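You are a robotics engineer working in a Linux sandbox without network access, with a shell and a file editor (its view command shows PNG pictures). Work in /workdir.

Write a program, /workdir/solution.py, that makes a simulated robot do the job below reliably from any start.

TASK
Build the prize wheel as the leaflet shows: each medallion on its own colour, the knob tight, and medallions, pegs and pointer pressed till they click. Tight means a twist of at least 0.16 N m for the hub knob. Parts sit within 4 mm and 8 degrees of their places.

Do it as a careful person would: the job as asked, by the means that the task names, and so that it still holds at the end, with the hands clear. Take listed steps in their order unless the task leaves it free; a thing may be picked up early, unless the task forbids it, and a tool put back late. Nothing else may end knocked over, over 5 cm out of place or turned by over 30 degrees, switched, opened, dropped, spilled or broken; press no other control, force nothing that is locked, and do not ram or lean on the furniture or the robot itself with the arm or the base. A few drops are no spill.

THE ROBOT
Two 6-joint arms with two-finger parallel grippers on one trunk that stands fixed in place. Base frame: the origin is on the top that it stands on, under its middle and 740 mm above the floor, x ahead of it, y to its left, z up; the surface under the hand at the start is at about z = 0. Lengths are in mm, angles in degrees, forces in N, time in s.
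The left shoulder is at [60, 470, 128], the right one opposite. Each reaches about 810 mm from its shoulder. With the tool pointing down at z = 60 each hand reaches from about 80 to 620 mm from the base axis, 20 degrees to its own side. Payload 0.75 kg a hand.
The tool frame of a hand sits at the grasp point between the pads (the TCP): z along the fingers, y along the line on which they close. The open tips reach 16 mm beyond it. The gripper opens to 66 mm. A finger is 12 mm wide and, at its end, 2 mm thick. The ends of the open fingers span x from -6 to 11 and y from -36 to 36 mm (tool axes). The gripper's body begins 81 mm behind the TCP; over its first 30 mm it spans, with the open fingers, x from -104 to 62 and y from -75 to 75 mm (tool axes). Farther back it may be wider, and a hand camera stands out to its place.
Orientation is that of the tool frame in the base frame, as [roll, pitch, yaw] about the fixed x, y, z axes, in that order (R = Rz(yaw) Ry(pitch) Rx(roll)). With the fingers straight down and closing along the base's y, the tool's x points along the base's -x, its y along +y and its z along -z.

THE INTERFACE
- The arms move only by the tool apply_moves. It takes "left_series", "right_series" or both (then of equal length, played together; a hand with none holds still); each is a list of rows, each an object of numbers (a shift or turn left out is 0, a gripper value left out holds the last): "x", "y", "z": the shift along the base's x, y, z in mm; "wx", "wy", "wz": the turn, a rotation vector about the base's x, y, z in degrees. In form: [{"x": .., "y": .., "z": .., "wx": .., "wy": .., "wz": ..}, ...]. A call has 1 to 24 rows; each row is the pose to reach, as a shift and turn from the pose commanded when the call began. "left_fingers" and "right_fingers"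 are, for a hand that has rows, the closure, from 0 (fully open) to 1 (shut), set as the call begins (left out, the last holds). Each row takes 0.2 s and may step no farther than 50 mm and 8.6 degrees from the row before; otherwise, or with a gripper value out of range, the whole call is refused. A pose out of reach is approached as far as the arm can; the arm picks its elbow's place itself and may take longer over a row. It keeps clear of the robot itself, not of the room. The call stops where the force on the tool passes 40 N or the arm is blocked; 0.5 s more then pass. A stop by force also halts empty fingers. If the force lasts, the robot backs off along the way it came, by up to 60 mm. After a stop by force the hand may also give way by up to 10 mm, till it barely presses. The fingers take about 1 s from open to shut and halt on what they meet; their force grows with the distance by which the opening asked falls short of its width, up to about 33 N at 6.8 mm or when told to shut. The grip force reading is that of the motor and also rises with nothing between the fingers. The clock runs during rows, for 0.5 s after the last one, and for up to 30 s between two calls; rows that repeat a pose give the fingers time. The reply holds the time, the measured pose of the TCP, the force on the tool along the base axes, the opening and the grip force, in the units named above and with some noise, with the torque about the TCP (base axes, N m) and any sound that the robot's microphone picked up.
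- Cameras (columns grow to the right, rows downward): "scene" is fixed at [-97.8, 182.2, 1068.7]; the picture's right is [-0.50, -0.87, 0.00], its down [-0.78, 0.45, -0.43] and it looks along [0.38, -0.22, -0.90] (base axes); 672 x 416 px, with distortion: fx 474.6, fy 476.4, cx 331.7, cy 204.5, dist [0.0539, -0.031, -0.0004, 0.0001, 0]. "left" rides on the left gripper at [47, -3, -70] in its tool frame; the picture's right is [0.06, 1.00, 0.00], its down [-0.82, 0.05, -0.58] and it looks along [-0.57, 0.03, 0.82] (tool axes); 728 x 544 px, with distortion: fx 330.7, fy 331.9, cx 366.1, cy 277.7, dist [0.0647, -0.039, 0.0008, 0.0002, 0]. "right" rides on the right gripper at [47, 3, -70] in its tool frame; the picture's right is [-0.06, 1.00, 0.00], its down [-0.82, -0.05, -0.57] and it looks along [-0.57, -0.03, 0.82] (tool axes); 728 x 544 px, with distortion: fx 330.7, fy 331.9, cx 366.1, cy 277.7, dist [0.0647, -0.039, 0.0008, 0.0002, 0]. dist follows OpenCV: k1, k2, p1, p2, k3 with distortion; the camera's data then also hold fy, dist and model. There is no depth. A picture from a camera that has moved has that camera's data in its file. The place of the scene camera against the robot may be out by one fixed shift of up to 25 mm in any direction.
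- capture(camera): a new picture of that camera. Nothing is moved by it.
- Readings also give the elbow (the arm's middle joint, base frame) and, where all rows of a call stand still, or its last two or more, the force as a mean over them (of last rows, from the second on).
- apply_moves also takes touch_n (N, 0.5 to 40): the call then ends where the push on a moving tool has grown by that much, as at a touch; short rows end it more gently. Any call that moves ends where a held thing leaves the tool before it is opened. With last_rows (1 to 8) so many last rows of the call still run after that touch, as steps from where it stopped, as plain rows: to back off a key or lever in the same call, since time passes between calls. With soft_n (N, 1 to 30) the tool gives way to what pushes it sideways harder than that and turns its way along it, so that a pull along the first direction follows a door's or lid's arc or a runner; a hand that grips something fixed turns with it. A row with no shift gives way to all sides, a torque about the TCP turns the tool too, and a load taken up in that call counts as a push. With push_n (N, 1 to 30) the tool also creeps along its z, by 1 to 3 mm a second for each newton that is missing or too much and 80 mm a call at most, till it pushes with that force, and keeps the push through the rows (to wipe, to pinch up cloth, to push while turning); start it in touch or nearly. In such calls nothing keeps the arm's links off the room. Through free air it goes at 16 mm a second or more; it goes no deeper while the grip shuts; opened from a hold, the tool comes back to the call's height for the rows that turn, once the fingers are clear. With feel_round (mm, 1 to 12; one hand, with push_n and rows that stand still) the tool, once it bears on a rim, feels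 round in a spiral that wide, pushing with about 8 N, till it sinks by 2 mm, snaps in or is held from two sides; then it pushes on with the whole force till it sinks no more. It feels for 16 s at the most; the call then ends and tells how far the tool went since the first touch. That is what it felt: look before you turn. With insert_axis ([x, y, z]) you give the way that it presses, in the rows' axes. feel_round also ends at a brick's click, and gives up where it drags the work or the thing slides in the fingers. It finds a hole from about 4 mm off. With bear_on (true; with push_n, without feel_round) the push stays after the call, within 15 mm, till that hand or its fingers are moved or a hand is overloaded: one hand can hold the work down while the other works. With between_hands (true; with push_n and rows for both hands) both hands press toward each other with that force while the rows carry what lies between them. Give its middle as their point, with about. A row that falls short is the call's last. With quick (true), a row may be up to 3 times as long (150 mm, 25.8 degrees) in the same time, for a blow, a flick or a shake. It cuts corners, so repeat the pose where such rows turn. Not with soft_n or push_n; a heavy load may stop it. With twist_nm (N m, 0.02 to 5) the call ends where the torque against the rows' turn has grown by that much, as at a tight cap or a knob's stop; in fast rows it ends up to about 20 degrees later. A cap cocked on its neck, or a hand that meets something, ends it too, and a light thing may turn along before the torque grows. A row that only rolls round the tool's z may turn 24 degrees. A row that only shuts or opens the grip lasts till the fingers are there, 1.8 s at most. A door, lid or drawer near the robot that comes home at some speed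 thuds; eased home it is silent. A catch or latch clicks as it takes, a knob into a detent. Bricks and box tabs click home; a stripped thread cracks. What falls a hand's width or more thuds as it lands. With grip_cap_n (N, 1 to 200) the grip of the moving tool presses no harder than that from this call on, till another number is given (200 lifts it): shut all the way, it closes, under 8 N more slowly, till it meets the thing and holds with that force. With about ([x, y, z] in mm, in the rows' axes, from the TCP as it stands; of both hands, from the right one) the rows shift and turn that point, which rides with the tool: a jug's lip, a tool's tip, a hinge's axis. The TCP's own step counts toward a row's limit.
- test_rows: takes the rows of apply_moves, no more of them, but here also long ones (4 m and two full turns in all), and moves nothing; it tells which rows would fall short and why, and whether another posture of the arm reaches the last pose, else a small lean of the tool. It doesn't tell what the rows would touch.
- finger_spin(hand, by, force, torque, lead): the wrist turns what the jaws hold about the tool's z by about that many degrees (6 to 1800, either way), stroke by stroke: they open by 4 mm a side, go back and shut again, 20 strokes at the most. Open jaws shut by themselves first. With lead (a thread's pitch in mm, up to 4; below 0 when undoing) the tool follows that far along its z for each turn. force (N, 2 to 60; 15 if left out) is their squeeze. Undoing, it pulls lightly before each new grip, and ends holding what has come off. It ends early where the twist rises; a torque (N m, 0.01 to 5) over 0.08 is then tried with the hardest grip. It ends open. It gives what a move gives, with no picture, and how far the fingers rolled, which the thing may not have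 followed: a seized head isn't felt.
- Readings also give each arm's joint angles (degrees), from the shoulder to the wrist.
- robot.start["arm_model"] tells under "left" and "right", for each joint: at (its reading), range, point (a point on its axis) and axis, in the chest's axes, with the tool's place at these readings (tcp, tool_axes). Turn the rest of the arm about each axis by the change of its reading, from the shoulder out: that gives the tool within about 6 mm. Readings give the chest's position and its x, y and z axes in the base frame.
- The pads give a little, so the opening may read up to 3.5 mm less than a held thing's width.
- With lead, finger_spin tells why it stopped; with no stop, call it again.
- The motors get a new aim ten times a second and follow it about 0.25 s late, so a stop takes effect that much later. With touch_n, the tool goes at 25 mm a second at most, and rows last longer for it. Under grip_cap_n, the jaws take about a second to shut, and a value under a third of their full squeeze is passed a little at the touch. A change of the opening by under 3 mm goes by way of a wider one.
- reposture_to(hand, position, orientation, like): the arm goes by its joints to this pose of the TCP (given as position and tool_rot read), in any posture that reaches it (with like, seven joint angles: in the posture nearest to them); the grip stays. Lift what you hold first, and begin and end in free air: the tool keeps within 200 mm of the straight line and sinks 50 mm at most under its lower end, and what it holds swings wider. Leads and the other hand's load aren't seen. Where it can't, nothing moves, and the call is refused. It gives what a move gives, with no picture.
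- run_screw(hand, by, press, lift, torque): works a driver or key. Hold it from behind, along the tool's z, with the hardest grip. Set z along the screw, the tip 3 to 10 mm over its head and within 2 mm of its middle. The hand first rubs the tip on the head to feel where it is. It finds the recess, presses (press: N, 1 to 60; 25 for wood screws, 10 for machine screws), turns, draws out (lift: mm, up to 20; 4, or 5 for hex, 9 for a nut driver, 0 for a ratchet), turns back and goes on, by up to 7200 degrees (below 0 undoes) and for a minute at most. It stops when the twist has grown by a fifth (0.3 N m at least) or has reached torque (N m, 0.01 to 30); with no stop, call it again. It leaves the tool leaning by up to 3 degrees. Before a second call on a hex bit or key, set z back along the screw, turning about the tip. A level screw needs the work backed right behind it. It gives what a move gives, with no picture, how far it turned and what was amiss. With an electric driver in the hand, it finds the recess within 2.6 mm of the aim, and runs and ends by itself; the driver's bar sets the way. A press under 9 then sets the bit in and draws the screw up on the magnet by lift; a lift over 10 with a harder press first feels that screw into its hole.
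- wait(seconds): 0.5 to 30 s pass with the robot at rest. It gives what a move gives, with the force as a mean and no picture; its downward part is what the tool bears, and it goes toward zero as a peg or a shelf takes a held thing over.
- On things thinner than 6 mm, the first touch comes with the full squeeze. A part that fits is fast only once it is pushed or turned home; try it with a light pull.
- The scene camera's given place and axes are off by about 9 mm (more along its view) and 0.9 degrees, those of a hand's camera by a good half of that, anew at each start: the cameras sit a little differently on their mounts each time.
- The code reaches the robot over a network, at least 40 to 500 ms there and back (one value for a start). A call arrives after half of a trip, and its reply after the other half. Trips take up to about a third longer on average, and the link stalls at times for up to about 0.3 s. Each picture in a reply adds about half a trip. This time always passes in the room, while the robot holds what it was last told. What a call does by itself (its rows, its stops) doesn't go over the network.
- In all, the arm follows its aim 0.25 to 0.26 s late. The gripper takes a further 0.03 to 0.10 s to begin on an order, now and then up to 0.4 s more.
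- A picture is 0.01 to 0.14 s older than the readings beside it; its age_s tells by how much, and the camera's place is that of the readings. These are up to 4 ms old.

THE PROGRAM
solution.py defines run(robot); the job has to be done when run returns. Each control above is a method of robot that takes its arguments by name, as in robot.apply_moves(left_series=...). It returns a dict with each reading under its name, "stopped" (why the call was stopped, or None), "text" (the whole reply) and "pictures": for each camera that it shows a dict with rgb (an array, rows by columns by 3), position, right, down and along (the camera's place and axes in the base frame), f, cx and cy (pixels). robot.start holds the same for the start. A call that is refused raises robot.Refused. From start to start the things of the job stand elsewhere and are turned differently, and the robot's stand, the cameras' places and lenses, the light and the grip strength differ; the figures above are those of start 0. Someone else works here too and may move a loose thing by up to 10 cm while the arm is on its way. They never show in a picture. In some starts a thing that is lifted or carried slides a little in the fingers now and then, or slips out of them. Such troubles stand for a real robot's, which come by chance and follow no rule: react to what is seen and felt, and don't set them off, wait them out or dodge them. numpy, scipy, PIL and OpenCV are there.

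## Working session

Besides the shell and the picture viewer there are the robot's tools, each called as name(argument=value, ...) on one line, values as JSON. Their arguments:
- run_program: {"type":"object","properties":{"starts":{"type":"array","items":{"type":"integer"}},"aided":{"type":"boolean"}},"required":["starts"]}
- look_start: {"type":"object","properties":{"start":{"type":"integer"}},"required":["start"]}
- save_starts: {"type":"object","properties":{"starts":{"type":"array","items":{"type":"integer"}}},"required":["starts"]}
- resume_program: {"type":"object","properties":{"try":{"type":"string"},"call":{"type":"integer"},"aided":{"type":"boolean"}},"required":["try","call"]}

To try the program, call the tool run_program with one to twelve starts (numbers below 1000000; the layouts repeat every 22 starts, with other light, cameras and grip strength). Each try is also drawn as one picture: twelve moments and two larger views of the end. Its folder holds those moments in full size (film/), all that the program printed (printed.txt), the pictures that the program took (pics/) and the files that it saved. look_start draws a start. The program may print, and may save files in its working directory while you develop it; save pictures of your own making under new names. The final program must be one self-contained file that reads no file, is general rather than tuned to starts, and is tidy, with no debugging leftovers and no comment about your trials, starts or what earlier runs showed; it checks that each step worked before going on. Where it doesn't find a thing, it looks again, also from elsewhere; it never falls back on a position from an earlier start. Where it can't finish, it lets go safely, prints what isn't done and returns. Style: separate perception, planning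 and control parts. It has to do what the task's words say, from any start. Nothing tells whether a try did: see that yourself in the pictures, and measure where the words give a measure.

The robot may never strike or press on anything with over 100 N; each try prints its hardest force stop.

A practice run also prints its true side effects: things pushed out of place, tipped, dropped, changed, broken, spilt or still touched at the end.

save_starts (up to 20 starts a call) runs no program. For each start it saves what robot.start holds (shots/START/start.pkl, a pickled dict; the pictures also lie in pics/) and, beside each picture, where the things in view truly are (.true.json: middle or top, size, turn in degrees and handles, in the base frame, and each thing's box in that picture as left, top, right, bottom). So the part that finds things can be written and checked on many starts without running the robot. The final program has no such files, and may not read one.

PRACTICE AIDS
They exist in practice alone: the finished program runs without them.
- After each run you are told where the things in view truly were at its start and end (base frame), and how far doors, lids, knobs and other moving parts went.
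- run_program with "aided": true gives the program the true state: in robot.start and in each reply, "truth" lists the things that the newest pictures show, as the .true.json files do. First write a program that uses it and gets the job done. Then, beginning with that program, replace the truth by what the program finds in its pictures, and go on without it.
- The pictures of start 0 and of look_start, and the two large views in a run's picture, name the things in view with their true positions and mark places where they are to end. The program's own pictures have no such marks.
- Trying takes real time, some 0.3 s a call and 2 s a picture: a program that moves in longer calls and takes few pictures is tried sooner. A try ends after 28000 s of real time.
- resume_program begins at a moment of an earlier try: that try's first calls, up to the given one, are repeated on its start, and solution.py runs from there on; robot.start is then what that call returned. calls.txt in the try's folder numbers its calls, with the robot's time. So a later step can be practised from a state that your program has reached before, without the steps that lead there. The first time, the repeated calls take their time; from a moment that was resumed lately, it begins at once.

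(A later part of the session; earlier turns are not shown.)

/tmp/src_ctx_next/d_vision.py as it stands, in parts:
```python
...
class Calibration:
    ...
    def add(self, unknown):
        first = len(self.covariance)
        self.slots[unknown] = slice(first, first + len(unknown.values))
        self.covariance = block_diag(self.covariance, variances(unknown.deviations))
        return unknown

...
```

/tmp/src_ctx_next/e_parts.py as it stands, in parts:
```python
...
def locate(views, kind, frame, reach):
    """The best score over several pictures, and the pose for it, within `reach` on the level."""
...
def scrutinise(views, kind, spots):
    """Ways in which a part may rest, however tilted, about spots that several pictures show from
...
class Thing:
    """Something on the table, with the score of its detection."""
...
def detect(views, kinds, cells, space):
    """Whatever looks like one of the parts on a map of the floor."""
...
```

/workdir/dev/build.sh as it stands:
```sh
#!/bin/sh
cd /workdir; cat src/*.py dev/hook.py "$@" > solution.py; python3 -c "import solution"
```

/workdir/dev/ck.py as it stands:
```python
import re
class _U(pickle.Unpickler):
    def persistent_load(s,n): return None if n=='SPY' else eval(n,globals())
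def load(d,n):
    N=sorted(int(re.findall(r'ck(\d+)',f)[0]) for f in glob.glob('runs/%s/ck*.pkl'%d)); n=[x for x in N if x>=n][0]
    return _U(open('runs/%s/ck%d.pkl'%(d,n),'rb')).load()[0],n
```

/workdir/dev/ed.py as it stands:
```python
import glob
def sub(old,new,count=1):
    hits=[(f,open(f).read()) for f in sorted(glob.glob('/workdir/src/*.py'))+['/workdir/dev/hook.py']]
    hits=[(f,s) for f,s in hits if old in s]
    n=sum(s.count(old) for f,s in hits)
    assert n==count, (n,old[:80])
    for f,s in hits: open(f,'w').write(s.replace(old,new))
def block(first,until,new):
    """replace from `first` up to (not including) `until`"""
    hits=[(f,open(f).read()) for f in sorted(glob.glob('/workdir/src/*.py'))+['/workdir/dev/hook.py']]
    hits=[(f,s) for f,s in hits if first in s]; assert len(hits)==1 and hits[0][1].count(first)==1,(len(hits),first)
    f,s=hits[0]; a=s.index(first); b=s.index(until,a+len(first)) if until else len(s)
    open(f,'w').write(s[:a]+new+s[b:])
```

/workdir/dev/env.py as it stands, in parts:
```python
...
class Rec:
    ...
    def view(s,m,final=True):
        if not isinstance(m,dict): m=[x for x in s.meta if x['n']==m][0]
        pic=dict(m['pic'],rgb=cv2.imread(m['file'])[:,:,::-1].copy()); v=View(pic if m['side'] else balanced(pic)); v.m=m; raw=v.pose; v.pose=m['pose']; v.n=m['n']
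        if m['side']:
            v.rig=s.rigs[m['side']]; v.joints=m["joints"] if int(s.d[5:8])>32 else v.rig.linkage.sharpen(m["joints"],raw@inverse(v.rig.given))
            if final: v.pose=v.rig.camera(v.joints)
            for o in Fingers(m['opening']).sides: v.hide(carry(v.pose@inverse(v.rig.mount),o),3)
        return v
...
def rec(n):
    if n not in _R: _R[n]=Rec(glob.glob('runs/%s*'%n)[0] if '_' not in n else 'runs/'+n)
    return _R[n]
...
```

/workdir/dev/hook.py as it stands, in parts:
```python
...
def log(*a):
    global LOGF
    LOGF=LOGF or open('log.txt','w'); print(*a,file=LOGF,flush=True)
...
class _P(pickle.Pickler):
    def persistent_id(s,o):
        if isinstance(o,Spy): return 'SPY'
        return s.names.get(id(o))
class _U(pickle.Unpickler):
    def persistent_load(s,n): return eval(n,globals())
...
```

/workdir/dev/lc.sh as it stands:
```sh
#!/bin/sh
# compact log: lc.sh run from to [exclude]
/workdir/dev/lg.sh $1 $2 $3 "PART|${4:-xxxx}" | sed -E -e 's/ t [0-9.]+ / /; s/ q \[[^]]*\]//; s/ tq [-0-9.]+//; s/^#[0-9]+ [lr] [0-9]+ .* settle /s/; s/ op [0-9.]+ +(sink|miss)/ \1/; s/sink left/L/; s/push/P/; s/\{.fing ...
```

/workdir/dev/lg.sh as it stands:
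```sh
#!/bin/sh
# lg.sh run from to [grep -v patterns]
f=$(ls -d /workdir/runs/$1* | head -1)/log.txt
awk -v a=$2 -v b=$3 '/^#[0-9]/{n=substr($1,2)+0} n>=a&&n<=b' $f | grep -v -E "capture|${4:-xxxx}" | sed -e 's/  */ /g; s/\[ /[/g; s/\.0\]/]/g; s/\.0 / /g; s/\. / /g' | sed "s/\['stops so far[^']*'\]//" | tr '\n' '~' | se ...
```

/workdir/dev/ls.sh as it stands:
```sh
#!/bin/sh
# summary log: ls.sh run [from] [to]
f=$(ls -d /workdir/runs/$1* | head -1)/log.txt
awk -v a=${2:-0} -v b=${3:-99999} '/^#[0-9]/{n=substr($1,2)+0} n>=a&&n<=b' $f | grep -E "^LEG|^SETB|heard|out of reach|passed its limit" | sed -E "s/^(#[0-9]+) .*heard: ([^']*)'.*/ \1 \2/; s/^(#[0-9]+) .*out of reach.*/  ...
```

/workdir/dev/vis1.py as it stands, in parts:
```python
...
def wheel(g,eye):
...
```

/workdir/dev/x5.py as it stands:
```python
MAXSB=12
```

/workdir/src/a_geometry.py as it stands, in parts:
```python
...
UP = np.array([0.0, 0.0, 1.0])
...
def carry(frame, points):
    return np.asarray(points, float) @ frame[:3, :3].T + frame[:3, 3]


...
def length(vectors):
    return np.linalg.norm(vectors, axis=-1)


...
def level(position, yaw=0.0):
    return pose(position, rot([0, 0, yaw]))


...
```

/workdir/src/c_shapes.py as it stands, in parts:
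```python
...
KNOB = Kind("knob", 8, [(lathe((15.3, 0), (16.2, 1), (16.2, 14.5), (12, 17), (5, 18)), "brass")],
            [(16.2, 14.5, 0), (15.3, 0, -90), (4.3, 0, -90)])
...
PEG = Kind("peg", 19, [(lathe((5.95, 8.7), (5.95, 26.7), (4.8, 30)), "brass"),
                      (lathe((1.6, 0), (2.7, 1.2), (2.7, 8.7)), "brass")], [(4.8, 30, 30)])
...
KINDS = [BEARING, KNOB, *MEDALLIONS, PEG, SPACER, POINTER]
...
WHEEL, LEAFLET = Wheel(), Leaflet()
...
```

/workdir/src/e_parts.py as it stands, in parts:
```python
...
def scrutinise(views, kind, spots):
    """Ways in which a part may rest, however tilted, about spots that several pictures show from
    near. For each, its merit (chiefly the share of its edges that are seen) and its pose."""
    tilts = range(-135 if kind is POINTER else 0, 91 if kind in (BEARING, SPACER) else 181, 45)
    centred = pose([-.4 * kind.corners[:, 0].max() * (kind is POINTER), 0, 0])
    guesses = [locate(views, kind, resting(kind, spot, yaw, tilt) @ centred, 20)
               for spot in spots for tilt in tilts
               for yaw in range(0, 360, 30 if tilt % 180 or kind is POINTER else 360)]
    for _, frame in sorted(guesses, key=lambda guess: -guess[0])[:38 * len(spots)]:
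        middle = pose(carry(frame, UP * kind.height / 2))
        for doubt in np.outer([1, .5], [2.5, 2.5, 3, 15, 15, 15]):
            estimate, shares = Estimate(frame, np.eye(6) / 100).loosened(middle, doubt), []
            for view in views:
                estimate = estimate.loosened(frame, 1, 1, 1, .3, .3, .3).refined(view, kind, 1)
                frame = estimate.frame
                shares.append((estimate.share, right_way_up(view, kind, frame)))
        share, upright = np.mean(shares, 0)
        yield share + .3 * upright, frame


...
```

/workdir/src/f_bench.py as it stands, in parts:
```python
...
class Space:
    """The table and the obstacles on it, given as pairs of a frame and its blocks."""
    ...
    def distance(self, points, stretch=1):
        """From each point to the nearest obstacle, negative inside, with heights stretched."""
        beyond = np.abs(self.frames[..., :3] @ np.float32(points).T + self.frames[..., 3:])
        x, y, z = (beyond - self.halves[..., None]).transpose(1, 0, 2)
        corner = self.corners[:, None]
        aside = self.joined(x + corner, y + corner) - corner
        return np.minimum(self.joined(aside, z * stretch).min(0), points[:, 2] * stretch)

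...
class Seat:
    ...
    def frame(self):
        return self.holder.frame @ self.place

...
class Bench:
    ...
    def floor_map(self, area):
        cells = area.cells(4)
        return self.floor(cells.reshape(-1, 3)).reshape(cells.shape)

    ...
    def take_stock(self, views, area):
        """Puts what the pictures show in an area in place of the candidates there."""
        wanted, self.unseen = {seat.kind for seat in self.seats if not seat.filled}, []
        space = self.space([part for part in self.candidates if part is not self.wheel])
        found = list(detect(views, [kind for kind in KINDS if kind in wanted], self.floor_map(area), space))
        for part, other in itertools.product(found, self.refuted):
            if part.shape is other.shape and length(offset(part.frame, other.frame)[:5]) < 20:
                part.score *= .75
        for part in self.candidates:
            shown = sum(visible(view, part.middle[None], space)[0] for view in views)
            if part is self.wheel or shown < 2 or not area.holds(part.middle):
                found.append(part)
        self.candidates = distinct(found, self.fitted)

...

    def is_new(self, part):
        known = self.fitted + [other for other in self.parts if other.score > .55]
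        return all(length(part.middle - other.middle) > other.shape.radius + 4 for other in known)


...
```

```bash
cd /workdir && dev/lc.sh 053_start559 105 147 sight | sed -E 's/ s\[[^]]*\]//g' | grep -v "^#[0-9]* [lr] [0-9]* go *$" | cut -c1-150 | head; grep -E "^#(1[01234][0-9]) capture|inspect" runs/053_start559/log.txt | head -32 | cut -c1-22 | tr '\n' ' '; grep "PART" runs/053_start559/log.txt | grep spare | cut -c8-60 | head -20; dev/lc.sh 053_start559 330 352 sight | cut -c1-190; grep -E "^#(3[5-9][0-9]|4[0-5][0-9]) capture|inspect" runs/053_start559/log.txt | cut -c1-22 | sed 's/capture//' | tr '\n' ' '
```

```text
s[-0.2 -0.2 1.7]
#132 l 24 [224.5 458.6 244.1] f [2.9 -1.3 2.7] op 66 
 inspect [378 -98 0.] 4
#144 r 24 F0.0} [397.8 -137.1 111.4] f [9.7 6.6 -0.2] op 66 
CHECKPOINT 147 bearing real 541 cpu 88
LEG #147 bearing [526.7 -260.9 6] up 1 cost 0.2 ('right', 20, 0) op 66 66 seat [357.4 63.3 22] turn 0
#100 capture right #103 capture right #106 capture right #110 capture left #113 capture left #116 capture left #119 capture left #122 capture left #125 capture left #128 capture left #131 capture left #134 capture scene    inspect [378. -98.  #137 capture right #140 capture right #143 capture right #147 capture right #149 capture scene    inspect [ 208. -465    inspect [ 380. -357    inspect [436.  35.     inspect [ 209. -465    inspect [ 424. -182    inspect [ 526. -402    inspect [322.  -6.     inspect [438.  41.     inspect [322. -98.  peg 0.51 [218.4 -462.7 6.0] up 0.0 spare
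red medallion 0.47 [179.9 -349.9 10.5] up 1.0 spare
 ADOPT peg 0.71 [438.1 40.6 44.9] [0.3 -0.3 -0.9] ERR [-77.9 77.6 29.9] tilt 154/0
LEG #330 knob [396.9 23.1 51] up 1 cost 2.9 ('left', 0, 0) op 54 54 seat [356.6 61.7 67] turn 0
#331 l 19 go
#333 l 20 go s[0.3 -3.4 -0.5]
 EXAM 0.38 0.54 [0.5 0.2 -0.8 0.1 -0 0.1] ERR [191.4 488.3 41.2] tilt 0/0
#336 l 5 go s[-1.2 1.2 0.4] s[0.7 -1 1.3] s[0.4 -0.3 -4.2] s[-0.3 0.6 0.9]
 CLOSER 0.53 [-0.4 0.2 -0.8 0.1 -0.3 0.5] ERR [191 488.5 40.4] tilt 0/0 L 4.2 P -4.7
#342 l 4 [401 21.4 58] f [-7.9 10.3 1.3] L -2.2 P -0.7
#343 l 1 F1.0} [401 20.5 58.1] f [-11.1 13.1 0] op 31 
#344 l 2 [401 20.5 58.1] f [-10 11.4 0.7] op 31 
#345 l 4 go
SETBACK #345 the knob is not in the hand 
#346 l 1 [398.6 20.3 94.6] f [-10.5 14.9 -3.7] op 0 ['stopped in row 1 (left hand): the held thing left the tool; the commanded pose is now the measured one']
SETBACK #346 stopped in row 1 (left hand): the held thing left the tool; the commanded pose is now the measured one 
#347 l 1 [398.6 20.2 94.8] f [-3.2 3.5 0.3] op 0 
#348 l 4 F0.18} [398.6 20.2 92.1] f [-2.9 3 -1.5] op 54.4 
#349 l 1 [399.4 19.1 91.2] f [6.2 -9.7 3] op 54.4 
#350 l 3 go
#351 l 7 go s[-0.9 1.1 -5.9]
   inspect [378. -98.     inspect [ 208. -465    inspect [ 380. -357    inspect [436.  35.  #353  left #356  left #359  left #362  left #365  left #368  left #371  left #374  left #377  left #381  right #384  right #387  right #390  right #393  right #396  right #399  right #402  right #405  right #408  right #411  right #414  right #417  right #420  right #423  right #426  right #429  right #432  right #435  right    inspect [ 209. -465 #438  right #441  right #444  right #447  right    inspect [ 424. -182 #450  right #453  right #456  right #459  right    inspect [ 526. -402    inspect [322.  -6.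     inspect [438.  41.     inspect [322. -98.  
```

```bash
cd /workdir && cat > /tmp/e4.py <<'EOF'
exec(open('/workdir/dev/ed.py').read())
sub('''        found = list(detect(views, [kind for kind in KINDS if kind in wanted], self.floor_map(area), space))
''','''        found = detect(views, [kind for kind in KINDS if kind in wanted], self.floor_map(area), space)
        found = [part for part in found if not self.is_fitting(part)]
''')
sub('''    def is_new(self, part):
        known = self.fitted + [other for other in self.parts if other.score > .55]
        return all(length(part.middle - other.middle) > other.shape.radius + 4 for other in known)
''','''    def is_fitting(self, part):
        """Tells if what looks like a part is sunk in the wheel, and so just a ring or socket of it."""
        body = part.shape.blocks[0]
        core = carry(part.frame @ body.frame, [UP * body.height / 2])
        room = Space([(self.wheel.frame, WHEEL.blocks)]).distance(core)[0]
        return room < min(body.half_x, body.height / 2) - 4

    def is_new(self, part):
        known = self.fitted + [other for other in self.parts if other.score > .55]
        return not self.is_fitting(part) and all(length(part.middle - other.middle) > other.shape.radius + 4
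                                                 for other in known)
''')
EOF
python3 /tmp/e4.py; grep -E "^#(77[5-9]|78[0-9]) capture" runs/053_start131/log.txt | tr '\n' ' '; cat > dev/an60.py <<'EOF'
exec(open('dev/env.py').read())
exec(open('dev/ck.py').read())
def top(V,k,spot):
    res=sorted(scrutinise(V,k,[np.array(spot,float)]),key=lambda r:-r[0])
    seen=set()
    for r in res:
        t=round(np.degrees(np.arccos(r[1][2,2]))/45)
        if t not in seen: seen.add(t); print('  %s %.2f L%.2f t%.0f'%(k.name[:5],r[0],locate(V,k,r[1],0)[0],np.degrees(np.arccos(r[1][2,2]))),Thing(k,r[1]).middle)
R=rec('053_start131'); top([R.view(n) for n in (777,780,783,786)],PEG,(40,-350,0))
job,n=load('053_start559',177); b=job.bench; job,n=load('053_start559',200); b=job.bench; print(n,b.mounted,b.wheel.frame[:3,3])
print(b.is_fitting(Thing(KNOB,level((396.9,23.1,42),0))), b.is_fitting(Thing(KNOB,level((396.9,23.1,48.8),0))),[b.is_fitting(Thing(s.kind,s.frame)) for s in b.seats], [b.is_fitting(p) for p in b.parts])
EOF
python3 dev/an60.py
```

```text
#777 capture right #780 capture right #783 capture right #786 capture right #788 capture scene   peg 0.73 L0.80 t179 [  39.82 -350.63   18.33]
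  peg 0.72 L0.81 t1 [  39.45 -350.79   13.14]
  peg 0.48 L0.49 t154 [  43.99 -349.76   21.18]
  peg 0.47 L0.50 t51 [  39.57 -359.48    7.57]
  peg 0.41 L0.37 t103 [  30.64 -358.27   10.78]Traceback (most recent call last):
  File "/workdir/dev/an60.py", line 10, in <module>
    job,n=load('053_start559',177); b=job.bench; job,n=load('053_start559',200); b=job.bench; print(n,b.mounted,b.wheel.frame[:3,3])
          ~~~~^^^^^^^^^^^^^^^^^^^^
  File "<string>", line 6, in load
AttributeError: Can't get attribute 'Refused' on <module '__main__' from '/workdir/dev/an60.py'>
```

```bash
cd /workdir && cat > /tmp/e5.py <<'EOF'
exec(open('/workdir/dev/ed.py').read())
sub('''        yield share + .3 * upright, frame''','''        yield share + .3 * upright + .03 * frame[2, 2] * (kind is PEG), frame''')
sub('''        if isinstance(o,Spy): return 'SPY'
''','''        if isinstance(o,Spy): return 'SPY'
        if o is SPY.Refused: return 'SPY.Refused'
''')
EOF
python3 /tmp/e5.py; sed -i "s/return None if n=='SPY'/return None if n.startswith('SPY')/" dev/ck.py; echo "class Refused(Exception): pass" >> dev/ck.py; python3 dev/an60.py
```

```text
  peg 0.75 L0.81 t1 [  39.45 -350.79   13.14]
  peg 0.70 L0.80 t179 [  39.82 -350.63   18.33]
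  peg 0.49 L0.50 t51 [  39.57 -359.48    7.57]
  peg 0.46 L0.48 t126 [  39.72 -352.9     9.48]
  peg 0.40 L0.37 t103 [  30.64 -358.27   10.78]
212 True [356.57  61.67  34.  ]
True False [np.False_, np.True_, np.False_, np.False_, np.False_, np.False_, np.False_, np.False_, np.False_, np.False_, np.False_, np.False_, np.False_, np.False_, np.False_, np.False_, np.False_] [np.False_, np.False_, np.False_, np.False_, np.False_, np.False_, np.False_, np.False_, np.False_, np.False_, np.False_, np.False_, np.False_, np.False_]
```

```bash
cd /workdir && dev/build.sh dev/x5.py
```

```text
(no output)
```

run_program(starts=[220,221,223,224,225,227,228,231,232,241], aided=true)

```text
start 220: the program ran to its end; ended at 1681 s after 794 calls; force stops 0; side effects: none; picture: runs/054_start220/film.png
truly, at the start (base frame, mm): wheel base middle [358.0, 40.0, 45.0], turned -90.0 degrees; nylon bearing middle [386.0, -299.0, 10.0], turned 112.0 degrees; prize wheel middle [373.0, 316.0, 20.0], turned -60.0 degrees; long spacer middle [495.0, 57.0, 29.0], turned -103.0 degrees; red medallion middle [165.0, -375.0, 11.0], turned -103.0 degrees; yellow medallion middle [366.0, -188.0, 15.0], turned -4.0 degrees; green medallion middle [407.0, -472.0, 11.0], turned 142.0 degrees; blue medallion middle [275.0, -468.0, 11.0], turned 102.0 degrees; white medallion middle [347.0, -471.0, 11.0], turned -126.0 degrees; hub knob middle [156.0, -165.0, 9.0], turned -68.0 degrees; black medallion middle [190.0, -267.0, 11.0], turned 89.0 degrees; brass peg middle [500.0, 141.0, 15.0], turned -75.0 degrees; brass peg middle [189.0, -424.0, 15.0], turned -10.0 degrees; brass peg middle [152.0, -117.0, 15.0], turned 141.0 degrees; brass peg middle [448.0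, -316.0, 19.0], turned 136.0 degrees; brass peg middle [516.0, -355.0, 15.0], turned -59.0 degrees
truly, at the end (base frame, mm): wheel base middle [358.0, 40.0, 45.0], turned -90.0 degrees; prize wheel middle [358.0, 60.0, 50.0], turned -88.0 degrees; long spacer middle [358.0, -62.0, 51.0], turned -119.0 degrees; red medallion middle [360.0, 5.0, 53.0], turned -45.0 degrees; yellow medallion middle [407.0, 34.0, 53.0], turned 37.0 degrees; green medallion middle [405.0, 89.0, 53.0], turned -6.0 degrees; blue medallion middle [356.0, 115.0, 53.0], turned -27.0 degrees; white medallion middle [310.0, 86.0, 53.0], turned -111.0 degrees; hub knob middle [358.0, 60.0, 76.0], turned -139.0 degrees; black medallion middle [312.0, 31.0, 53.0], turned 90.0 degrees; brass peg middle [276.0, 57.0, 58.0], turned 62.0 degrees; brass peg middle [320.0, -12.0, 58.0], turned -39.0 degrees; brass peg middle [396.0, 132.0, 58.0], turned -82.0 degrees; brass peg middle [440.0, 63.0, 58.0], turned -25.0 degrees; brass peg middle [314.0, 129.0, 58.0], turned 135.0 degrees; brass peg middle [402.0, -10.0, 58.0], turned -63.0 degrees
the knob is twisted tight with 0.30 N m
setback: the red medallion is not where it was seen
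   at 424
[]
DONE
calls 794 real 1890 robot 1617 cpu 153 mem 335

start 221: the program ran to its end; ended at 1705 s after 934 calls; force stops 0; side effects: none; picture: runs/054_start221/film.png
truly, at the start (base frame, mm): wheel base middle [308.0, 90.0, 45.0], turned -90.0 degrees; nylon bearing middle [103.0, -151.0, 6.0], turned -12.0 degrees; prize wheel middle [309.0, 386.0, 20.0], turned -88.0 degrees; long spacer middle [324.0, -435.0, 29.0], turned -50.0 degrees; red medallion middle [380.0, -335.0, 15.0], turned 51.0 degrees; yellow medallion middle [245.0, -124.0, 15.0], turned -147.0 degrees; green medallion middle [474.0, -148.0, 11.0], turned -18.0 degrees; blue medallion middle [330.0, -295.0, 15.0], turned 13.0 degrees; white medallion middle [464.0, 2.0, 11.0], turned 39.0 degrees; hub knob middle [467.0, -315.0, 9.0], turned -123.0 degrees; black medallion middle [457.0, -256.0, 11.0], turned -13.0 degrees; brass peg middle [240.0, -222.0, 19.0], turned 144.0 degrees; brass peg middle [454.0, -41.0, 15.0], turned 8.0 degrees; brass peg middle [135.0, -32.0, 15.0], turned 103.0 degrees; brass peg middle [255.0, -319.0, 10.0], turned 104.0 degrees; brass peg middle [215.0, -307.0, 10.0], turned -123.0 degrees
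truly, at the end (base frame, mm): wheel base middle [308.0, 90.0, 45.0], turned -90.0 degrees; prize wheel middle [309.0, 110.0, 50.0], turned -89.0 degrees; long spacer middle [308.0, -12.0, 51.0], turned 11.0 degrees; red medallion middle [310.0, 55.0, 53.0], turned -10.0 degrees; yellow medallion middle [357.0, 83.0, 53.0], turned -102.0 degrees; green medallion middle [356.0, 138.0, 53.0], turned 162.0 degrees; blue medallion middle [307.0, 165.0, 53.0], turned 177.0 degrees; white medallion middle [260.0, 136.0, 53.0], turned 85.0 degrees; hub knob middle [308.0, 110.0, 76.0], turned -149.0 degrees; black medallion middle [262.0, 81.0, 53.0], turned -13.0 degrees; brass peg middle [266.0, 180.0, 58.0], turned 134.0 degrees; brass peg middle [269.0, 38.0, 58.0], turned -22.0 degrees; brass peg middle [227.0, 108.0, 58.0], turned 43.0 degrees; brass peg middle [348.0, 181.0, 59.0], turned -30.0 degrees; brass peg middle [391.0, 111.0, 58.0], turned 91.0 degrees; brass peg middle [351.0, 39.0, 58.0], turned -26.0 degrees
the knob is twisted tight with 0.35 N m
[]
DONE
calls 934 real 1961 robot 1674 cpu 160 mem 313

start 223: the program ran to its end; ended at 1871 s after 955 calls; force stops 0; side effects: none; picture: runs/054_start223/film.png
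truly, at the start (base frame, mm): wheel base middle [308.0, 90.0, 45.0], turned -90.0 degrees; nylon bearing middle [104.0, -197.0, 6.0], turned -117.0 degrees; prize wheel middle [356.0, 352.0, 20.0], turned -75.0 degrees; long spacer middle [120.0, -289.0, 29.0], turned 77.0 degrees; red medallion middle [183.0, -385.0, 11.0], turned -129.0 degrees; yellow medallion middle [466.0, -330.0, 11.0], turned 96.0 degrees; green medallion middle [454.0, -392.0, 11.0], turned -32.0 degrees; blue medallion middle [246.0, -252.0, 15.0], turned -169.0 degrees; white medallion middle [456.0, -14.0, 11.0], turned 53.0 degrees; hub knob middle [404.0, -278.0, 13.0], turned -123.0 degrees; black medallion middle [455.0, -181.0, 11.0], turned -79.0 degrees; brass peg middle [322.0, -231.0, 19.0], turned -89.0 degrees; brass peg middle [419.0, -196.0, 19.0], turned 101.0 degrees; brass peg middle [466.0, -65.0, 15.0], turned 64.0 degrees; brass peg middle [458.0, -234.0, 15.0], turned -94.0 degrees; brass peg middle [371.0, -381.0, 15.0], turned -147.0 degrees
truly, at the end (base frame, mm): wheel base middle [308.0, 90.0, 45.0], turned -90.0 degrees; prize wheel middle [308.0, 110.0, 50.0], turned -90.0 degrees; long spacer middle [308.0, -11.0, 51.0], turned 62.0 degrees; red medallion middle [308.0, 55.0, 53.0], turned 67.0 degrees; yellow medallion middle [356.0, 83.0, 53.0], turned 169.0 degrees; green medallion middle [356.0, 138.0, 53.0], turned -137.0 degrees; blue medallion middle [308.0, 165.0, 53.0], turned 40.0 degrees; white medallion middle [260.0, 137.0, 53.0], turned 56.0 degrees; hub knob middle [308.0, 110.0, 76.0], turned 1.0 degrees; black medallion middle [261.0, 82.0, 53.0], turned -30.0 degrees; brass peg middle [226.0, 110.0, 58.0], turned -133.0 degrees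; brass peg middle [390.0, 110.0, 58.0], turned 161.0 degrees; brass peg middle [349.0, 39.0, 58.0], turned 108.0 degrees; brass peg middle [267.0, 181.0, 58.0], turned -123.0 degrees; brass peg middle [349.0, 180.0, 58.0], turned 67.0 degrees; brass peg middle [267.0, 39.0, 58.0], turned 153.0 degrees
setback: the bearing is not where it was seen
   at 228
the knob is twisted tight with 0.36 N m
[]
DONE
calls 955 real 2150 robot 1845 cpu 181 mem 336

start 224: the program ran to its end; ended at 1760 s after 844 calls; force stops 0; side effects: none; picture: runs/054_start224/film.png
truly, at the start (base frame, mm): wheel base middle [358.0, 40.0, 45.0], turned -90.0 degrees; nylon bearing middle [363.0, -352.0, 10.0], turned -90.0 degrees; prize wheel middle [375.0, 344.0, 20.0], turned -98.0 degrees; long spacer middle [499.0, -54.0, 29.0], turned 54.0 degrees; red medallion middle [525.0, -303.0, 11.0], turned 142.0 degrees; yellow medallion middle [132.0, -207.0, 11.0], turned -17.0 degrees; green medallion middle [192.0, -277.0, 11.0], turned -15.0 degrees; blue medallion middle [394.0, -143.0, 15.0], turned 75.0 degrees; white medallion middle [417.0, -272.0, 15.0], turned -133.0 degrees; hub knob middle [425.0, -508.0, 9.0], turned -30.0 degrees; black medallion middle [505.0, -185.0, 11.0], turned 34.0 degrees; brass peg middle [326.0, -126.0, 19.0], turned -79.0 degrees; brass peg middle [166.0, -160.0, 15.0], turned -86.0 degrees; brass peg middle [523.0, -253.0, 15.0], turned -77.0 degrees; brass peg middle [335.0, -164.0, 19.0], turned 126.0 degrees; brass peg middle [307.0, -356.0, 19.0], turned 60.0 degrees
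truly, at the end (base frame, mm): wheel base middle [358.0, 41.0, 45.0], turned -90.0 degrees; prize wheel middle [358.0, 61.0, 50.0], turned -90.0 degrees; long spacer middle [358.0, -61.0, 51.0], turned 89.0 degrees; red medallion middle [358.0, 6.0, 53.0], turned -129.0 degrees; yellow medallion middle [406.0, 33.0, 53.0], turned 12.0 degrees; green medallion middle [406.0, 88.0, 53.0], turned 134.0 degrees; blue medallion middle [358.0, 116.0, 53.0], turned 88.0 degrees; white medallion middle [311.0, 88.0, 53.0], turned 167.0 degrees; hub knob middle [358.0, 61.0, 76.0], turned -17.0 degrees; black medallion middle [311.0, 33.0, 53.0], turned 93.0 degrees; brass peg middle [399.0, 131.0, 59.0], turned 67.0 degrees; brass peg middle [399.0, -10.0, 58.0], turned 68.0 degrees; brass peg middle [317.0, 132.0, 58.0], turned 106.0 degrees; brass peg middle [440.0, 60.0, 58.0], turned -70.0 degrees; brass peg middle [277.0, 61.0, 59.0], turned 30.0 degrees; brass peg middle [317.0, -10.0, 58.0], turned 132.0 degrees
the knob is twisted tight with 0.31 N m
setback: the spacer does not go in
   at 799
[]
DONE
calls 844 real 2097 robot 1816 cpu 154 mem 331

start 225: the program ran to its end; ended at 1884 s after 937 calls; force stops 0; side effects: none; picture: runs/054_start225/film.png
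truly, at the start (base frame, mm): wheel base middle [308.0, 90.0, 45.0], turned -90.0 degrees; nylon bearing middle [328.0, -412.0, 6.0], turned 49.0 degrees; prize wheel middle [324.0, 401.0, 20.0], turned -67.0 degrees; long spacer middle [274.0, -215.0, 33.0], turned -10.0 degrees; red medallion middle [276.0, -120.0, 15.0], turned 20.0 degrees; yellow medallion middle [482.0, -236.0, 11.0], turned 26.0 degrees; green medallion middle [134.0, -96.0, 11.0], turned -98.0 degrees; blue medallion middle [171.0, -349.0, 11.0], turned -51.0 degrees; white medallion middle [289.0, -169.0, 15.0], turned 162.0 degrees; hub knob middle [391.0, -130.0, 13.0], turned -30.0 degrees; black medallion middle [471.0, -143.0, 11.0], turned -140.0 degrees; brass peg middle [136.0, -221.0, 15.0], turned 109.0 degrees; brass peg middle [216.0, -210.0, 10.0], turned 149.0 degrees; brass peg middle [311.0, -253.0, 19.0], turned 61.0 degrees; brass peg middle [283.0, -295.0, 19.0], turned 86.0 degrees; brass peg middle [141.0, -290.0, 15.0], turned -33.0 degrees
truly, at the end (base frame, mm): wheel base middle [308.0, 90.0, 45.0], turned -90.0 degrees; prize wheel middle [308.0, 109.0, 50.0], turned -89.0 degrees; long spacer middle [308.0, -12.0, 51.0], turned 6.0 degrees; red medallion middle [309.0, 54.0, 53.0], turned 36.0 degrees; yellow medallion middle [356.0, 83.0, 53.0], turned 147.0 degrees; green medallion middle [355.0, 138.0, 53.0], turned 53.0 degrees; blue medallion middle [308.0, 164.0, 53.0], turned 41.0 degrees; white medallion middle [260.0, 136.0, 53.0], turned 73.0 degrees; hub knob middle [308.0, 110.0, 76.0], turned -71.0 degrees; black medallion middle [261.0, 81.0, 53.0], turned 145.0 degrees; brass peg middle [348.0, 181.0, 58.0], turned -54.0 degrees; brass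 peg middle [268.0, 39.0, 58.0], turned 32.0 degrees; brass peg middle [266.0, 180.0, 58.0], turned -74.0 degrees; brass peg middle [226.0, 108.0, 58.0], turned -33.0 degrees; brass peg middle [390.0, 110.0, 58.0], turned 87.0 degrees; brass peg middle [350.0, 39.0, 58.0], turned 3.0 degrees
the knob is twisted tight with 0.64 N m
setback: the peg has swivelled in the hand
   at 658
setback: the peg lies otherwise than it seemed to
   at 675
setback: the peg has swivelled in the hand
   at 697
setback: the peg lies otherwise than it seemed to
   at 766
[]
DONE
calls 937 real 2074 robot 1744 cpu 210 mem 316

start 227: the program ran to its end; ended at 1778 s after 979 calls; force stops 0; side effects: none; picture: runs/054_start227/film.png
truly, at the start (base frame, mm): wheel base middle [358.0, 40.0, 45.0], turned -90.0 degrees; nylon bearing middle [529.0, -441.0, 6.0], turned 155.0 degrees; prize wheel middle [408.0, 336.0, 20.0], turned -73.0 degrees; long spacer middle [463.0, -344.0, 33.0], turned 28.0 degrees; yellow medallion middle [202.0, -177.0, 11.0], turned -141.0 degrees; green medallion middle [211.0, -430.0, 11.0], turned 5.0 degrees; blue medallion middle [213.0, -291.0, 11.0], turned -86.0 degrees; white medallion middle [529.0, -342.0, 11.0], turned 79.0 degrees; hub knob middle [411.0, -438.0, 9.0], turned -152.0 degrees; black medallion middle [344.0, -251.0, 15.0], turned 64.0 degrees; brass peg middle [506.0, -208.0, 15.0], turned 89.0 degrees; brass peg middle [204.0, -56.0, 15.0], turned 162.0 degrees; brass peg middle [318.0, -201.0, 19.0], turned 32.0 degrees; brass peg middle [355.0, -415.0, 15.0], turned 141.0 degrees; brass peg middle [297.0, -302.0, 10.0], turned -135.0 degrees; red pointer middle [401.0, -159.0, 14.0], turned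 -67.0 degrees
truly, at the end (base frame, mm): wheel base middle [358.0, 40.0, 45.0], turned -90.0 degrees; prize wheel middle [358.0, 59.0, 50.0], turned -90.0 degrees; long spacer middle [358.0, -63.0, 51.0], turned 74.0 degrees; red medallion middle [358.0, 4.0, 53.0], turned 37.0 degrees; yellow medallion middle [406.0, 32.0, 53.0], turned -112.0 degrees; green medallion middle [406.0, 87.0, 53.0], turned 36.0 degrees; blue medallion middle [358.0, 114.0, 53.0], turned 169.0 degrees; white medallion middle [311.0, 87.0, 53.0], turned -32.0 degrees; hub knob middle [358.0, 60.0, 76.0], turned 157.0 degrees; black medallion middle [311.0, 32.0, 53.0], turned 110.0 degrees; brass peg middle [277.0, 59.0, 58.0], turned -60.0 degrees; brass peg middle [317.0, 131.0, 58.0], turned -29.0 degrees; brass peg middle [440.0, 60.0, 58.0], turned 28.0 degrees; brass peg middle [399.0, 130.0, 58.0], turned -101.0 degrees; brass peg middle [399.0, -11.0, 58.0], turned -174.0 degrees; brass peg middle [318.0, -11.0, 59.0], turned -59.0 degrees
truly, parts that move: brown carton back bottom flap turns from 90 (shut) to 0 (open) degrees: 0 at the start, 0 to 0 on the way, 0 at the end
setback: something was moved during the calibration
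   at 133
the knob is twisted tight with 0.30 N m
setback: the yellow medallion is not where it was seen
   at 500
[]
DONE
calls 979 real 1943 robot 1686 cpu 176 mem 313

start 228: the program ran to its end; ended at 1870 s after 948 calls; force stops 0; side effects: none; picture: runs/054_start228/film.png
truly, at the start (base frame, mm): wheel base middle [358.0, 90.0, 45.0], turned -90.0 degrees; nylon bearing middle [131.0, -274.0, 6.0], turned -103.0 degrees; prize wheel middle [365.0, 389.0, 20.0], turned -72.0 degrees; long spacer middle [438.0, -167.0, 33.0], turned -62.0 degrees; red medallion middle [267.0, -407.0, 11.0], turned 162.0 degrees; yellow medallion middle [506.0, 100.0, 11.0], turned -173.0 degrees; green medallion middle [388.0, -88.0, 15.0], turned -81.0 degrees; blue medallion middle [506.0, -31.0, 11.0], turned 1.0 degrees; white medallion middle [353.0, -275.0, 15.0], turned 88.0 degrees; hub knob middle [526.0, -202.0, 9.0], turned -43.0 degrees; black medallion middle [186.0, -199.0, 11.0], turned 162.0 degrees; brass peg middle [314.0, -135.0, 19.0], turned 58.0 degrees; brass peg middle [289.0, -305.0, 19.0], turned -13.0 degrees; brass peg middle [341.0, -171.0, 19.0], turned -20.0 degrees; brass peg middle [462.0, -299.0, 19.0], turned -161.0 degrees; brass peg middle [515.0, -123.0, 15.0], turned -37.0 degrees
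truly, at the end (base frame, mm): wheel base middle [269.0, 91.0, 45.0], turned -89.0 degrees; prize wheel middle [269.0, 111.0, 50.0], turned -88.0 degrees; long spacer middle [272.0, -10.0, 51.0], turned -46.0 degrees; red medallion middle [271.0, 56.0, 53.0], turned 163.0 degrees; yellow medallion middle [318.0, 85.0, 53.0], turned -155.0 degrees; green medallion middle [316.0, 140.0, 53.0], turned 26.0 degrees; blue medallion middle [267.0, 166.0, 53.0], turned -132.0 degrees; white medallion middle [220.0, 137.0, 53.0], turned -33.0 degrees; hub knob middle [269.0, 111.0, 76.0], turned -126.0 degrees; black medallion middle [222.0, 82.0, 53.0], turned 149.0 degrees; brass peg middle [187.0, 108.0, 58.0], turned 30.0 degrees; brass peg middle [313.0, 42.0, 58.0], turned -41.0 degrees; brass peg middle [231.0, 39.0, 58.0], turned -46.0 degrees; brass peg middle [307.0, 183.0, 58.0], turned 51.0 degrees; brass peg middle [225.0, 180.0, 58.0], turned -33.0 degrees; brass peg middle [351.0, 115.0, 59.0], turned 131.0 degrees
setback: something was moved during the calibration
   at 133
the knob is twisted tight with 0.34 N m
[]
DONE
calls 948 real 1988 robot 1763 cpu 157 mem 314

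start 231: the program ran to its end; ended at 1465 s after 750 calls; force stops 0; side effects: none; picture: runs/054_start231/film.png
truly, at the start (base frame, mm): wheel base middle [310.0, 89.0, 45.0], turned -89.0 degrees; nylon bearing middle [364.0, -202.0, 10.0], turned -172.0 degrees; prize wheel middle [308.0, 407.0, 20.0], turned -82.0 degrees; long spacer middle [264.0, -135.0, 33.0], turned 42.0 degrees; red medallion middle [196.0, -393.0, 11.0], turned 77.0 degrees; yellow medallion middle [148.0, -164.0, 11.0], turned 159.0 degrees; green medallion middle [475.0, -317.0, 11.0], turned -69.0 degrees; blue medallion middle [132.0, -80.0, 11.0], turned 137.0 degrees; white medallion middle [115.0, -298.0, 11.0], turned 50.0 degrees; hub knob middle [280.0, -231.0, 13.0], turned 177.0 degrees; black medallion middle [460.0, 82.0, 11.0], turned -177.0 degrees; brass peg middle [267.0, -193.0, 19.0], turned 2.0 degrees; brass peg middle [479.0, -191.0, 15.0], turned 102.0 degrees; brass peg middle [107.0, -139.0, 15.0], turned -100.0 degrees; brass peg middle [103.0, -254.0, 15.0], turned 159.0 degrees; brass peg middle [70.0, -248.0, 15.0], turned -151.0 degrees
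truly, at the end (base frame, mm): wheel base middle [310.0, 89.0, 45.0], turned -89.0 degrees; prize wheel middle [310.0, 109.0, 50.0], turned -89.0 degrees; long spacer middle [312.0, -13.0, 51.0], turned 43.0 degrees; red medallion middle [311.0, 54.0, 53.0], turned -87.0 degrees; yellow medallion middle [358.0, 83.0, 53.0], turned -175.0 degrees; green medallion middle [357.0, 138.0, 53.0], turned 128.0 degrees; blue medallion middle [309.0, 164.0, 53.0], turned -149.0 degrees; white medallion middle [262.0, 136.0, 53.0], turned -84.0 degrees; hub knob middle [309.0, 109.0, 76.0], turned 90.0 degrees; black medallion middle [263.0, 81.0, 53.0], turned -145.0 degrees; brass peg middle [270.0, 38.0, 58.0], turned 26.0 degrees; brass peg middle [352.0, 39.0, 58.0], turned 147.0 degrees; brass peg middle [228.0, 108.0, 58.0], turned -99.0 degrees; brass peg middle [349.0, 181.0, 58.0], turned -129.0 degrees; brass peg middle [268.0, 179.0, 58.0], turned 60.0 degrees; brass peg middle [391.0, 111.0, 58.0], turned -80.0 degrees
the knob is twisted tight with 0.29 N m
[]
DONE
calls 750 real 1783 robot 1570 cpu 130 mem 313

start 232: the program ran to its end; ended at 1568 s after 848 calls; force stops 0; side effects: none; picture: runs/054_start232/film.png
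truly, at the start (base frame, mm): wheel base middle [358.0, 40.0, 45.0], turned -90.0 degrees; nylon bearing middle [273.0, -453.0, 6.0], turned 45.0 degrees; prize wheel middle [370.0, 302.0, 20.0], turned -69.0 degrees; long spacer middle [466.0, -193.0, 33.0], turned 176.0 degrees; red medallion middle [500.0, -48.0, 11.0], turned -116.0 degrees; yellow medallion middle [134.0, -310.0, 11.0], turned -140.0 degrees; green medallion middle [217.0, -157.0, 11.0], turned -42.0 degrees; blue medallion middle [503.0, -139.0, 11.0], turned 118.0 degrees; white medallion middle [505.0, 42.0, 11.0], turned 167.0 degrees; hub knob middle [453.0, -455.0, 9.0], turned 52.0 degrees; black medallion middle [421.0, -294.0, 15.0], turned -172.0 degrees; brass peg middle [326.0, -138.0, 19.0], turned 71.0 degrees; brass peg middle [425.0, -178.0, 19.0], turned 45.0 degrees; brass peg middle [524.0, -236.0, 15.0], turned -166.0 degrees; brass peg middle [159.0, -98.0, 15.0], turned 65.0 degrees; brass peg middle [431.0, -235.0, 19.0], turned 90.0 degrees
truly, at the end (base frame, mm): wheel base middle [358.0, 41.0, 45.0], turned -90.0 degrees; prize wheel middle [358.0, 61.0, 50.0], turned -89.0 degrees; long spacer middle [358.0, -62.0, 51.0], turned -154.0 degrees; red medallion middle [359.0, 6.0, 53.0], turned -71.0 degrees; yellow medallion middle [406.0, 34.0, 53.0], turned -169.0 degrees; green medallion middle [405.0, 89.0, 53.0], turned 169.0 degrees; blue medallion middle [357.0, 116.0, 53.0], turned -1.0 degrees; white medallion middle [310.0, 87.0, 53.0], turned 167.0 degrees; hub knob middle [358.0, 61.0, 76.0], turned 68.0 degrees; black medallion middle [311.0, 32.0, 53.0], turned -170.0 degrees; brass peg middle [440.0, 62.0, 59.0], turned 178.0 degrees; brass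 peg middle [318.0, -11.0, 58.0], turned 171.0 degrees; brass peg middle [316.0, 131.0, 58.0], turned 106.0 degrees; brass peg middle [400.0, -9.0, 59.0], turned 139.0 degrees; brass peg middle [397.0, 132.0, 58.0], turned -165.0 degrees; brass peg middle [276.0, 59.0, 58.0], turned 82.0 degrees
the knob is twisted tight with 0.37 N m
[]
DONE
calls 848 real 1833 robot 1632 cpu 140 mem 314

start 241: the program ran to its end; ended at 1625 s after 842 calls; force stops 0; side effects: none; picture: runs/054_start241/film.png
truly, at the start (base frame, mm): wheel base middle [213.0, 81.0, 45.0], turned -89.0 degrees; nylon bearing middle [-25.0, -268.0, 6.0], turned -136.0 degrees; prize wheel middle [240.0, 354.0, 20.0], turned -74.0 degrees; long spacer middle [365.0, -35.0, 29.0], turned 92.0 degrees; red medallion middle [221.0, -230.0, 15.0], turned -99.0 degrees; yellow medallion middle [200.0, -278.0, 15.0], turned 141.0 degrees; green medallion middle [175.0, -204.0, 15.0], turned -112.0 degrees; blue medallion middle [59.0, -237.0, 11.0], turned 6.0 degrees; white medallion middle [359.0, -93.0, 11.0], turned -11.0 degrees; hub knob middle [371.0, -212.0, 9.0], turned -77.0 degrees; black medallion middle [182.0, -405.0, 11.0], turned 94.0 degrees; brass peg middle [183.0, -152.0, 19.0], turned 106.0 degrees; brass peg middle [357.0, -283.0, 15.0], turned 137.0 degrees; brass peg middle [107.0, -79.0, 19.0], turned 3.0 degrees; brass peg middle [172.0, -127.0, 19.0], turned -2.0 degrees; brass peg middle [36.0, -352.0, 15.0], turned 39.0 degrees
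truly, at the end (base frame, mm): wheel base middle [213.0, 81.0, 45.0], turned -89.0 degrees; prize wheel middle [213.0, 102.0, 50.0], turned -92.0 degrees; long spacer middle [214.0, -21.0, 51.0], turned 108.0 degrees; red medallion middle [211.0, 47.0, 53.0], turned -56.0 degrees; yellow medallion middle [260.0, 72.0, 53.0], turned -175.0 degrees; green medallion middle [262.0, 127.0, 53.0], turned -10.0 degrees; blue medallion middle [216.0, 157.0, 53.0], turned -176.0 degrees; white medallion middle [167.0, 131.0, 53.0], turned 33.0 degrees; hub knob middle [213.0, 101.0, 76.0], turned 64.0 degrees; black medallion middle [165.0, 76.0, 53.0], turned 102.0 degrees; brass peg middle [295.0, 98.0, 58.0], turned -13.0 degrees; brass peg middle [251.0, 29.0, 59.0], turned -141.0 degrees; brass peg middle [257.0, 170.0, 58.0], turned 165.0 degrees; brass peg middle [176.0, 174.0, 59.0], turned 160.0 degrees; brass peg middle [170.0, 33.0, 58.0], turned -24.0 degrees; brass peg middle [132.0, 105.0, 58.0], turned -99.0 degrees
the knob is twisted tight with 0.41 N m
[]
DONE
calls 842 real 1888 robot 1640 cpu 141 mem 322
```

```bash
cd /workdir && cat > dev/endsheet.py <<'EOF'
import sys,glob,cv2,numpy as np
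ims=[]
for d in sorted(glob.glob('runs/%s_*'%sys.argv[1])):
    im=cv2.imread(d+'/film.png'); ims.append((d,im))
print(ims[0][1].shape)
EOF
python3 dev/endsheet.py 054; cat > /tmp/pt.py <<'EOF'
import pickle,glob,sys,numpy as np
for d in sorted(glob.glob('/workdir/runs/%s_*'%sys.argv[1])):
    V=pickle.load(open(d+'/log.pkl','rb'))['views']
    out=''
    for m in V[::-1]:
        P=[t for t in m['truth'] or [] if 'pointer' in t['name']]; B=[t for t in m['truth'] or [] if 'wheel base' in t['name']]
        if P and B: out='%d/%d pointer %s yaw %s tilt %s base %s %s'%(m['n'],V[-1]['n'],P[0]['centre'],P[0]['yaw'],P[0]['tilt'],B[0]['centre'],B[0]['yaw']); break
    print(d[-9:],out)
EOF
python3 /tmp/pt.py 054; dev/ls.sh 054_start223 0 330 | cut -c1-150; grep -E "ADOPT|inspect|PART bearing" runs/054_start223/log.txt | cut -c1-120; grep -E "EXAM" runs/054_start223/log.txt | head -3;  dev/lc.sh 054_start227 131 134 | sed 's/ sight/\nsight/g' | head -12
```

```text
(1000, 1280, 3)
_start220 
_start221 
_start223 
_start224 
_start225 
_start227 797/979 pointer [401.0, -159.0, 14.0] yaw -67.0 tilt 0 base [358.0, 40.0, 45.0] -90.0
_start228 
_start231 
_start232 
_start241 
#146 bearing [102 -198 6] up 1 cost 0 (r 30, 0) seat [304 110 22]
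SETBACK #228 the bearing is not where it was seen 
#228 bearing [96 -111 6] up 1 cost 0 (l 30, 0) seat [304 110 22]
#264 wheel [352 351 20] up 1 cost 0 (l 0, 0) seat [304 109 34]
#307 knob [404 -278 13] up 1 cost 2 (r 10, 0) stage 1 [125 45 0]
   inspect [ 453. -182.    0.] 4
  ADOPT black medallion 0.98 [455.4 -180.8 10.5] [0.0 0.0 1.0] ERR [0.4 0.2 -0.5] tilt 0/0
  PART bearing 0.92 [102.6 -198.0 6.0] up 1.0 
   inspect [ 111. -182.    0.] 4
   inspect [ 107. -214.    0.] 4
   inspect [ 115. -110.    0.] 4
   inspect [ 103. -198.    0.] 4
  EXAM 0.04 0.01 [-5.2 1.4 0.1 0.0 0.0 -0.1] ERR [-1.6 -86.6 0.1] tilt 0/0
  EXAM 0.56 0.73 [-0.7 2.5 -0.6 0.2 -0.2 0.1] ERR [-3.2 0.7 -0.6] tilt 0/0
  EXAM 0.81 0.80 [-0.9 0.1 0.4 0.2 -0.5 0.4] ERR [-0.9 -0.2 0.4] tilt 0/0

sight Plate doubt 2.2 m 64 sh 0.51 [3.1 0.7 5.9 -0.9 -0.2 0.1]
sight Leaflet doubt 2.3 m 57 sh 0.64 [-0.4 -1.8 1.9 -0.3 -0.1 -0.1]
sight Plate doubt 3.5 m 130 sh 0.67 [-2.3 0.5 -1.6 -0 0 0]
sight Plate doubt 75.3 m 128 sh 0.67 [-5 3.7 -0.8 -0 0.1 0.7]
sight Plate doubt 3.5 m 139 sh 0.68 [-0.3 -0.8 -0.3 0.1 0 0]
sight Plate doub
#132 l 19 go
sight Plate doubt 3.5 m 128 sh 0.66 [-2.2 0.5 -1.6 -0 0 0.1]
sight Plate doubt 75.3 m 126 sh 0.66 [-4.8 4.1 -0.9 -0 0.1 0.8]
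sight Plate doubt 3.5 m 138 sh 0.68 [-0.3 -0.8 -0.3 0.1 0 0]
sight Plate doubt 75.3 m 141 sh 0.69 [3.9 -8 -2.2 0.2 -0 0.3]
```

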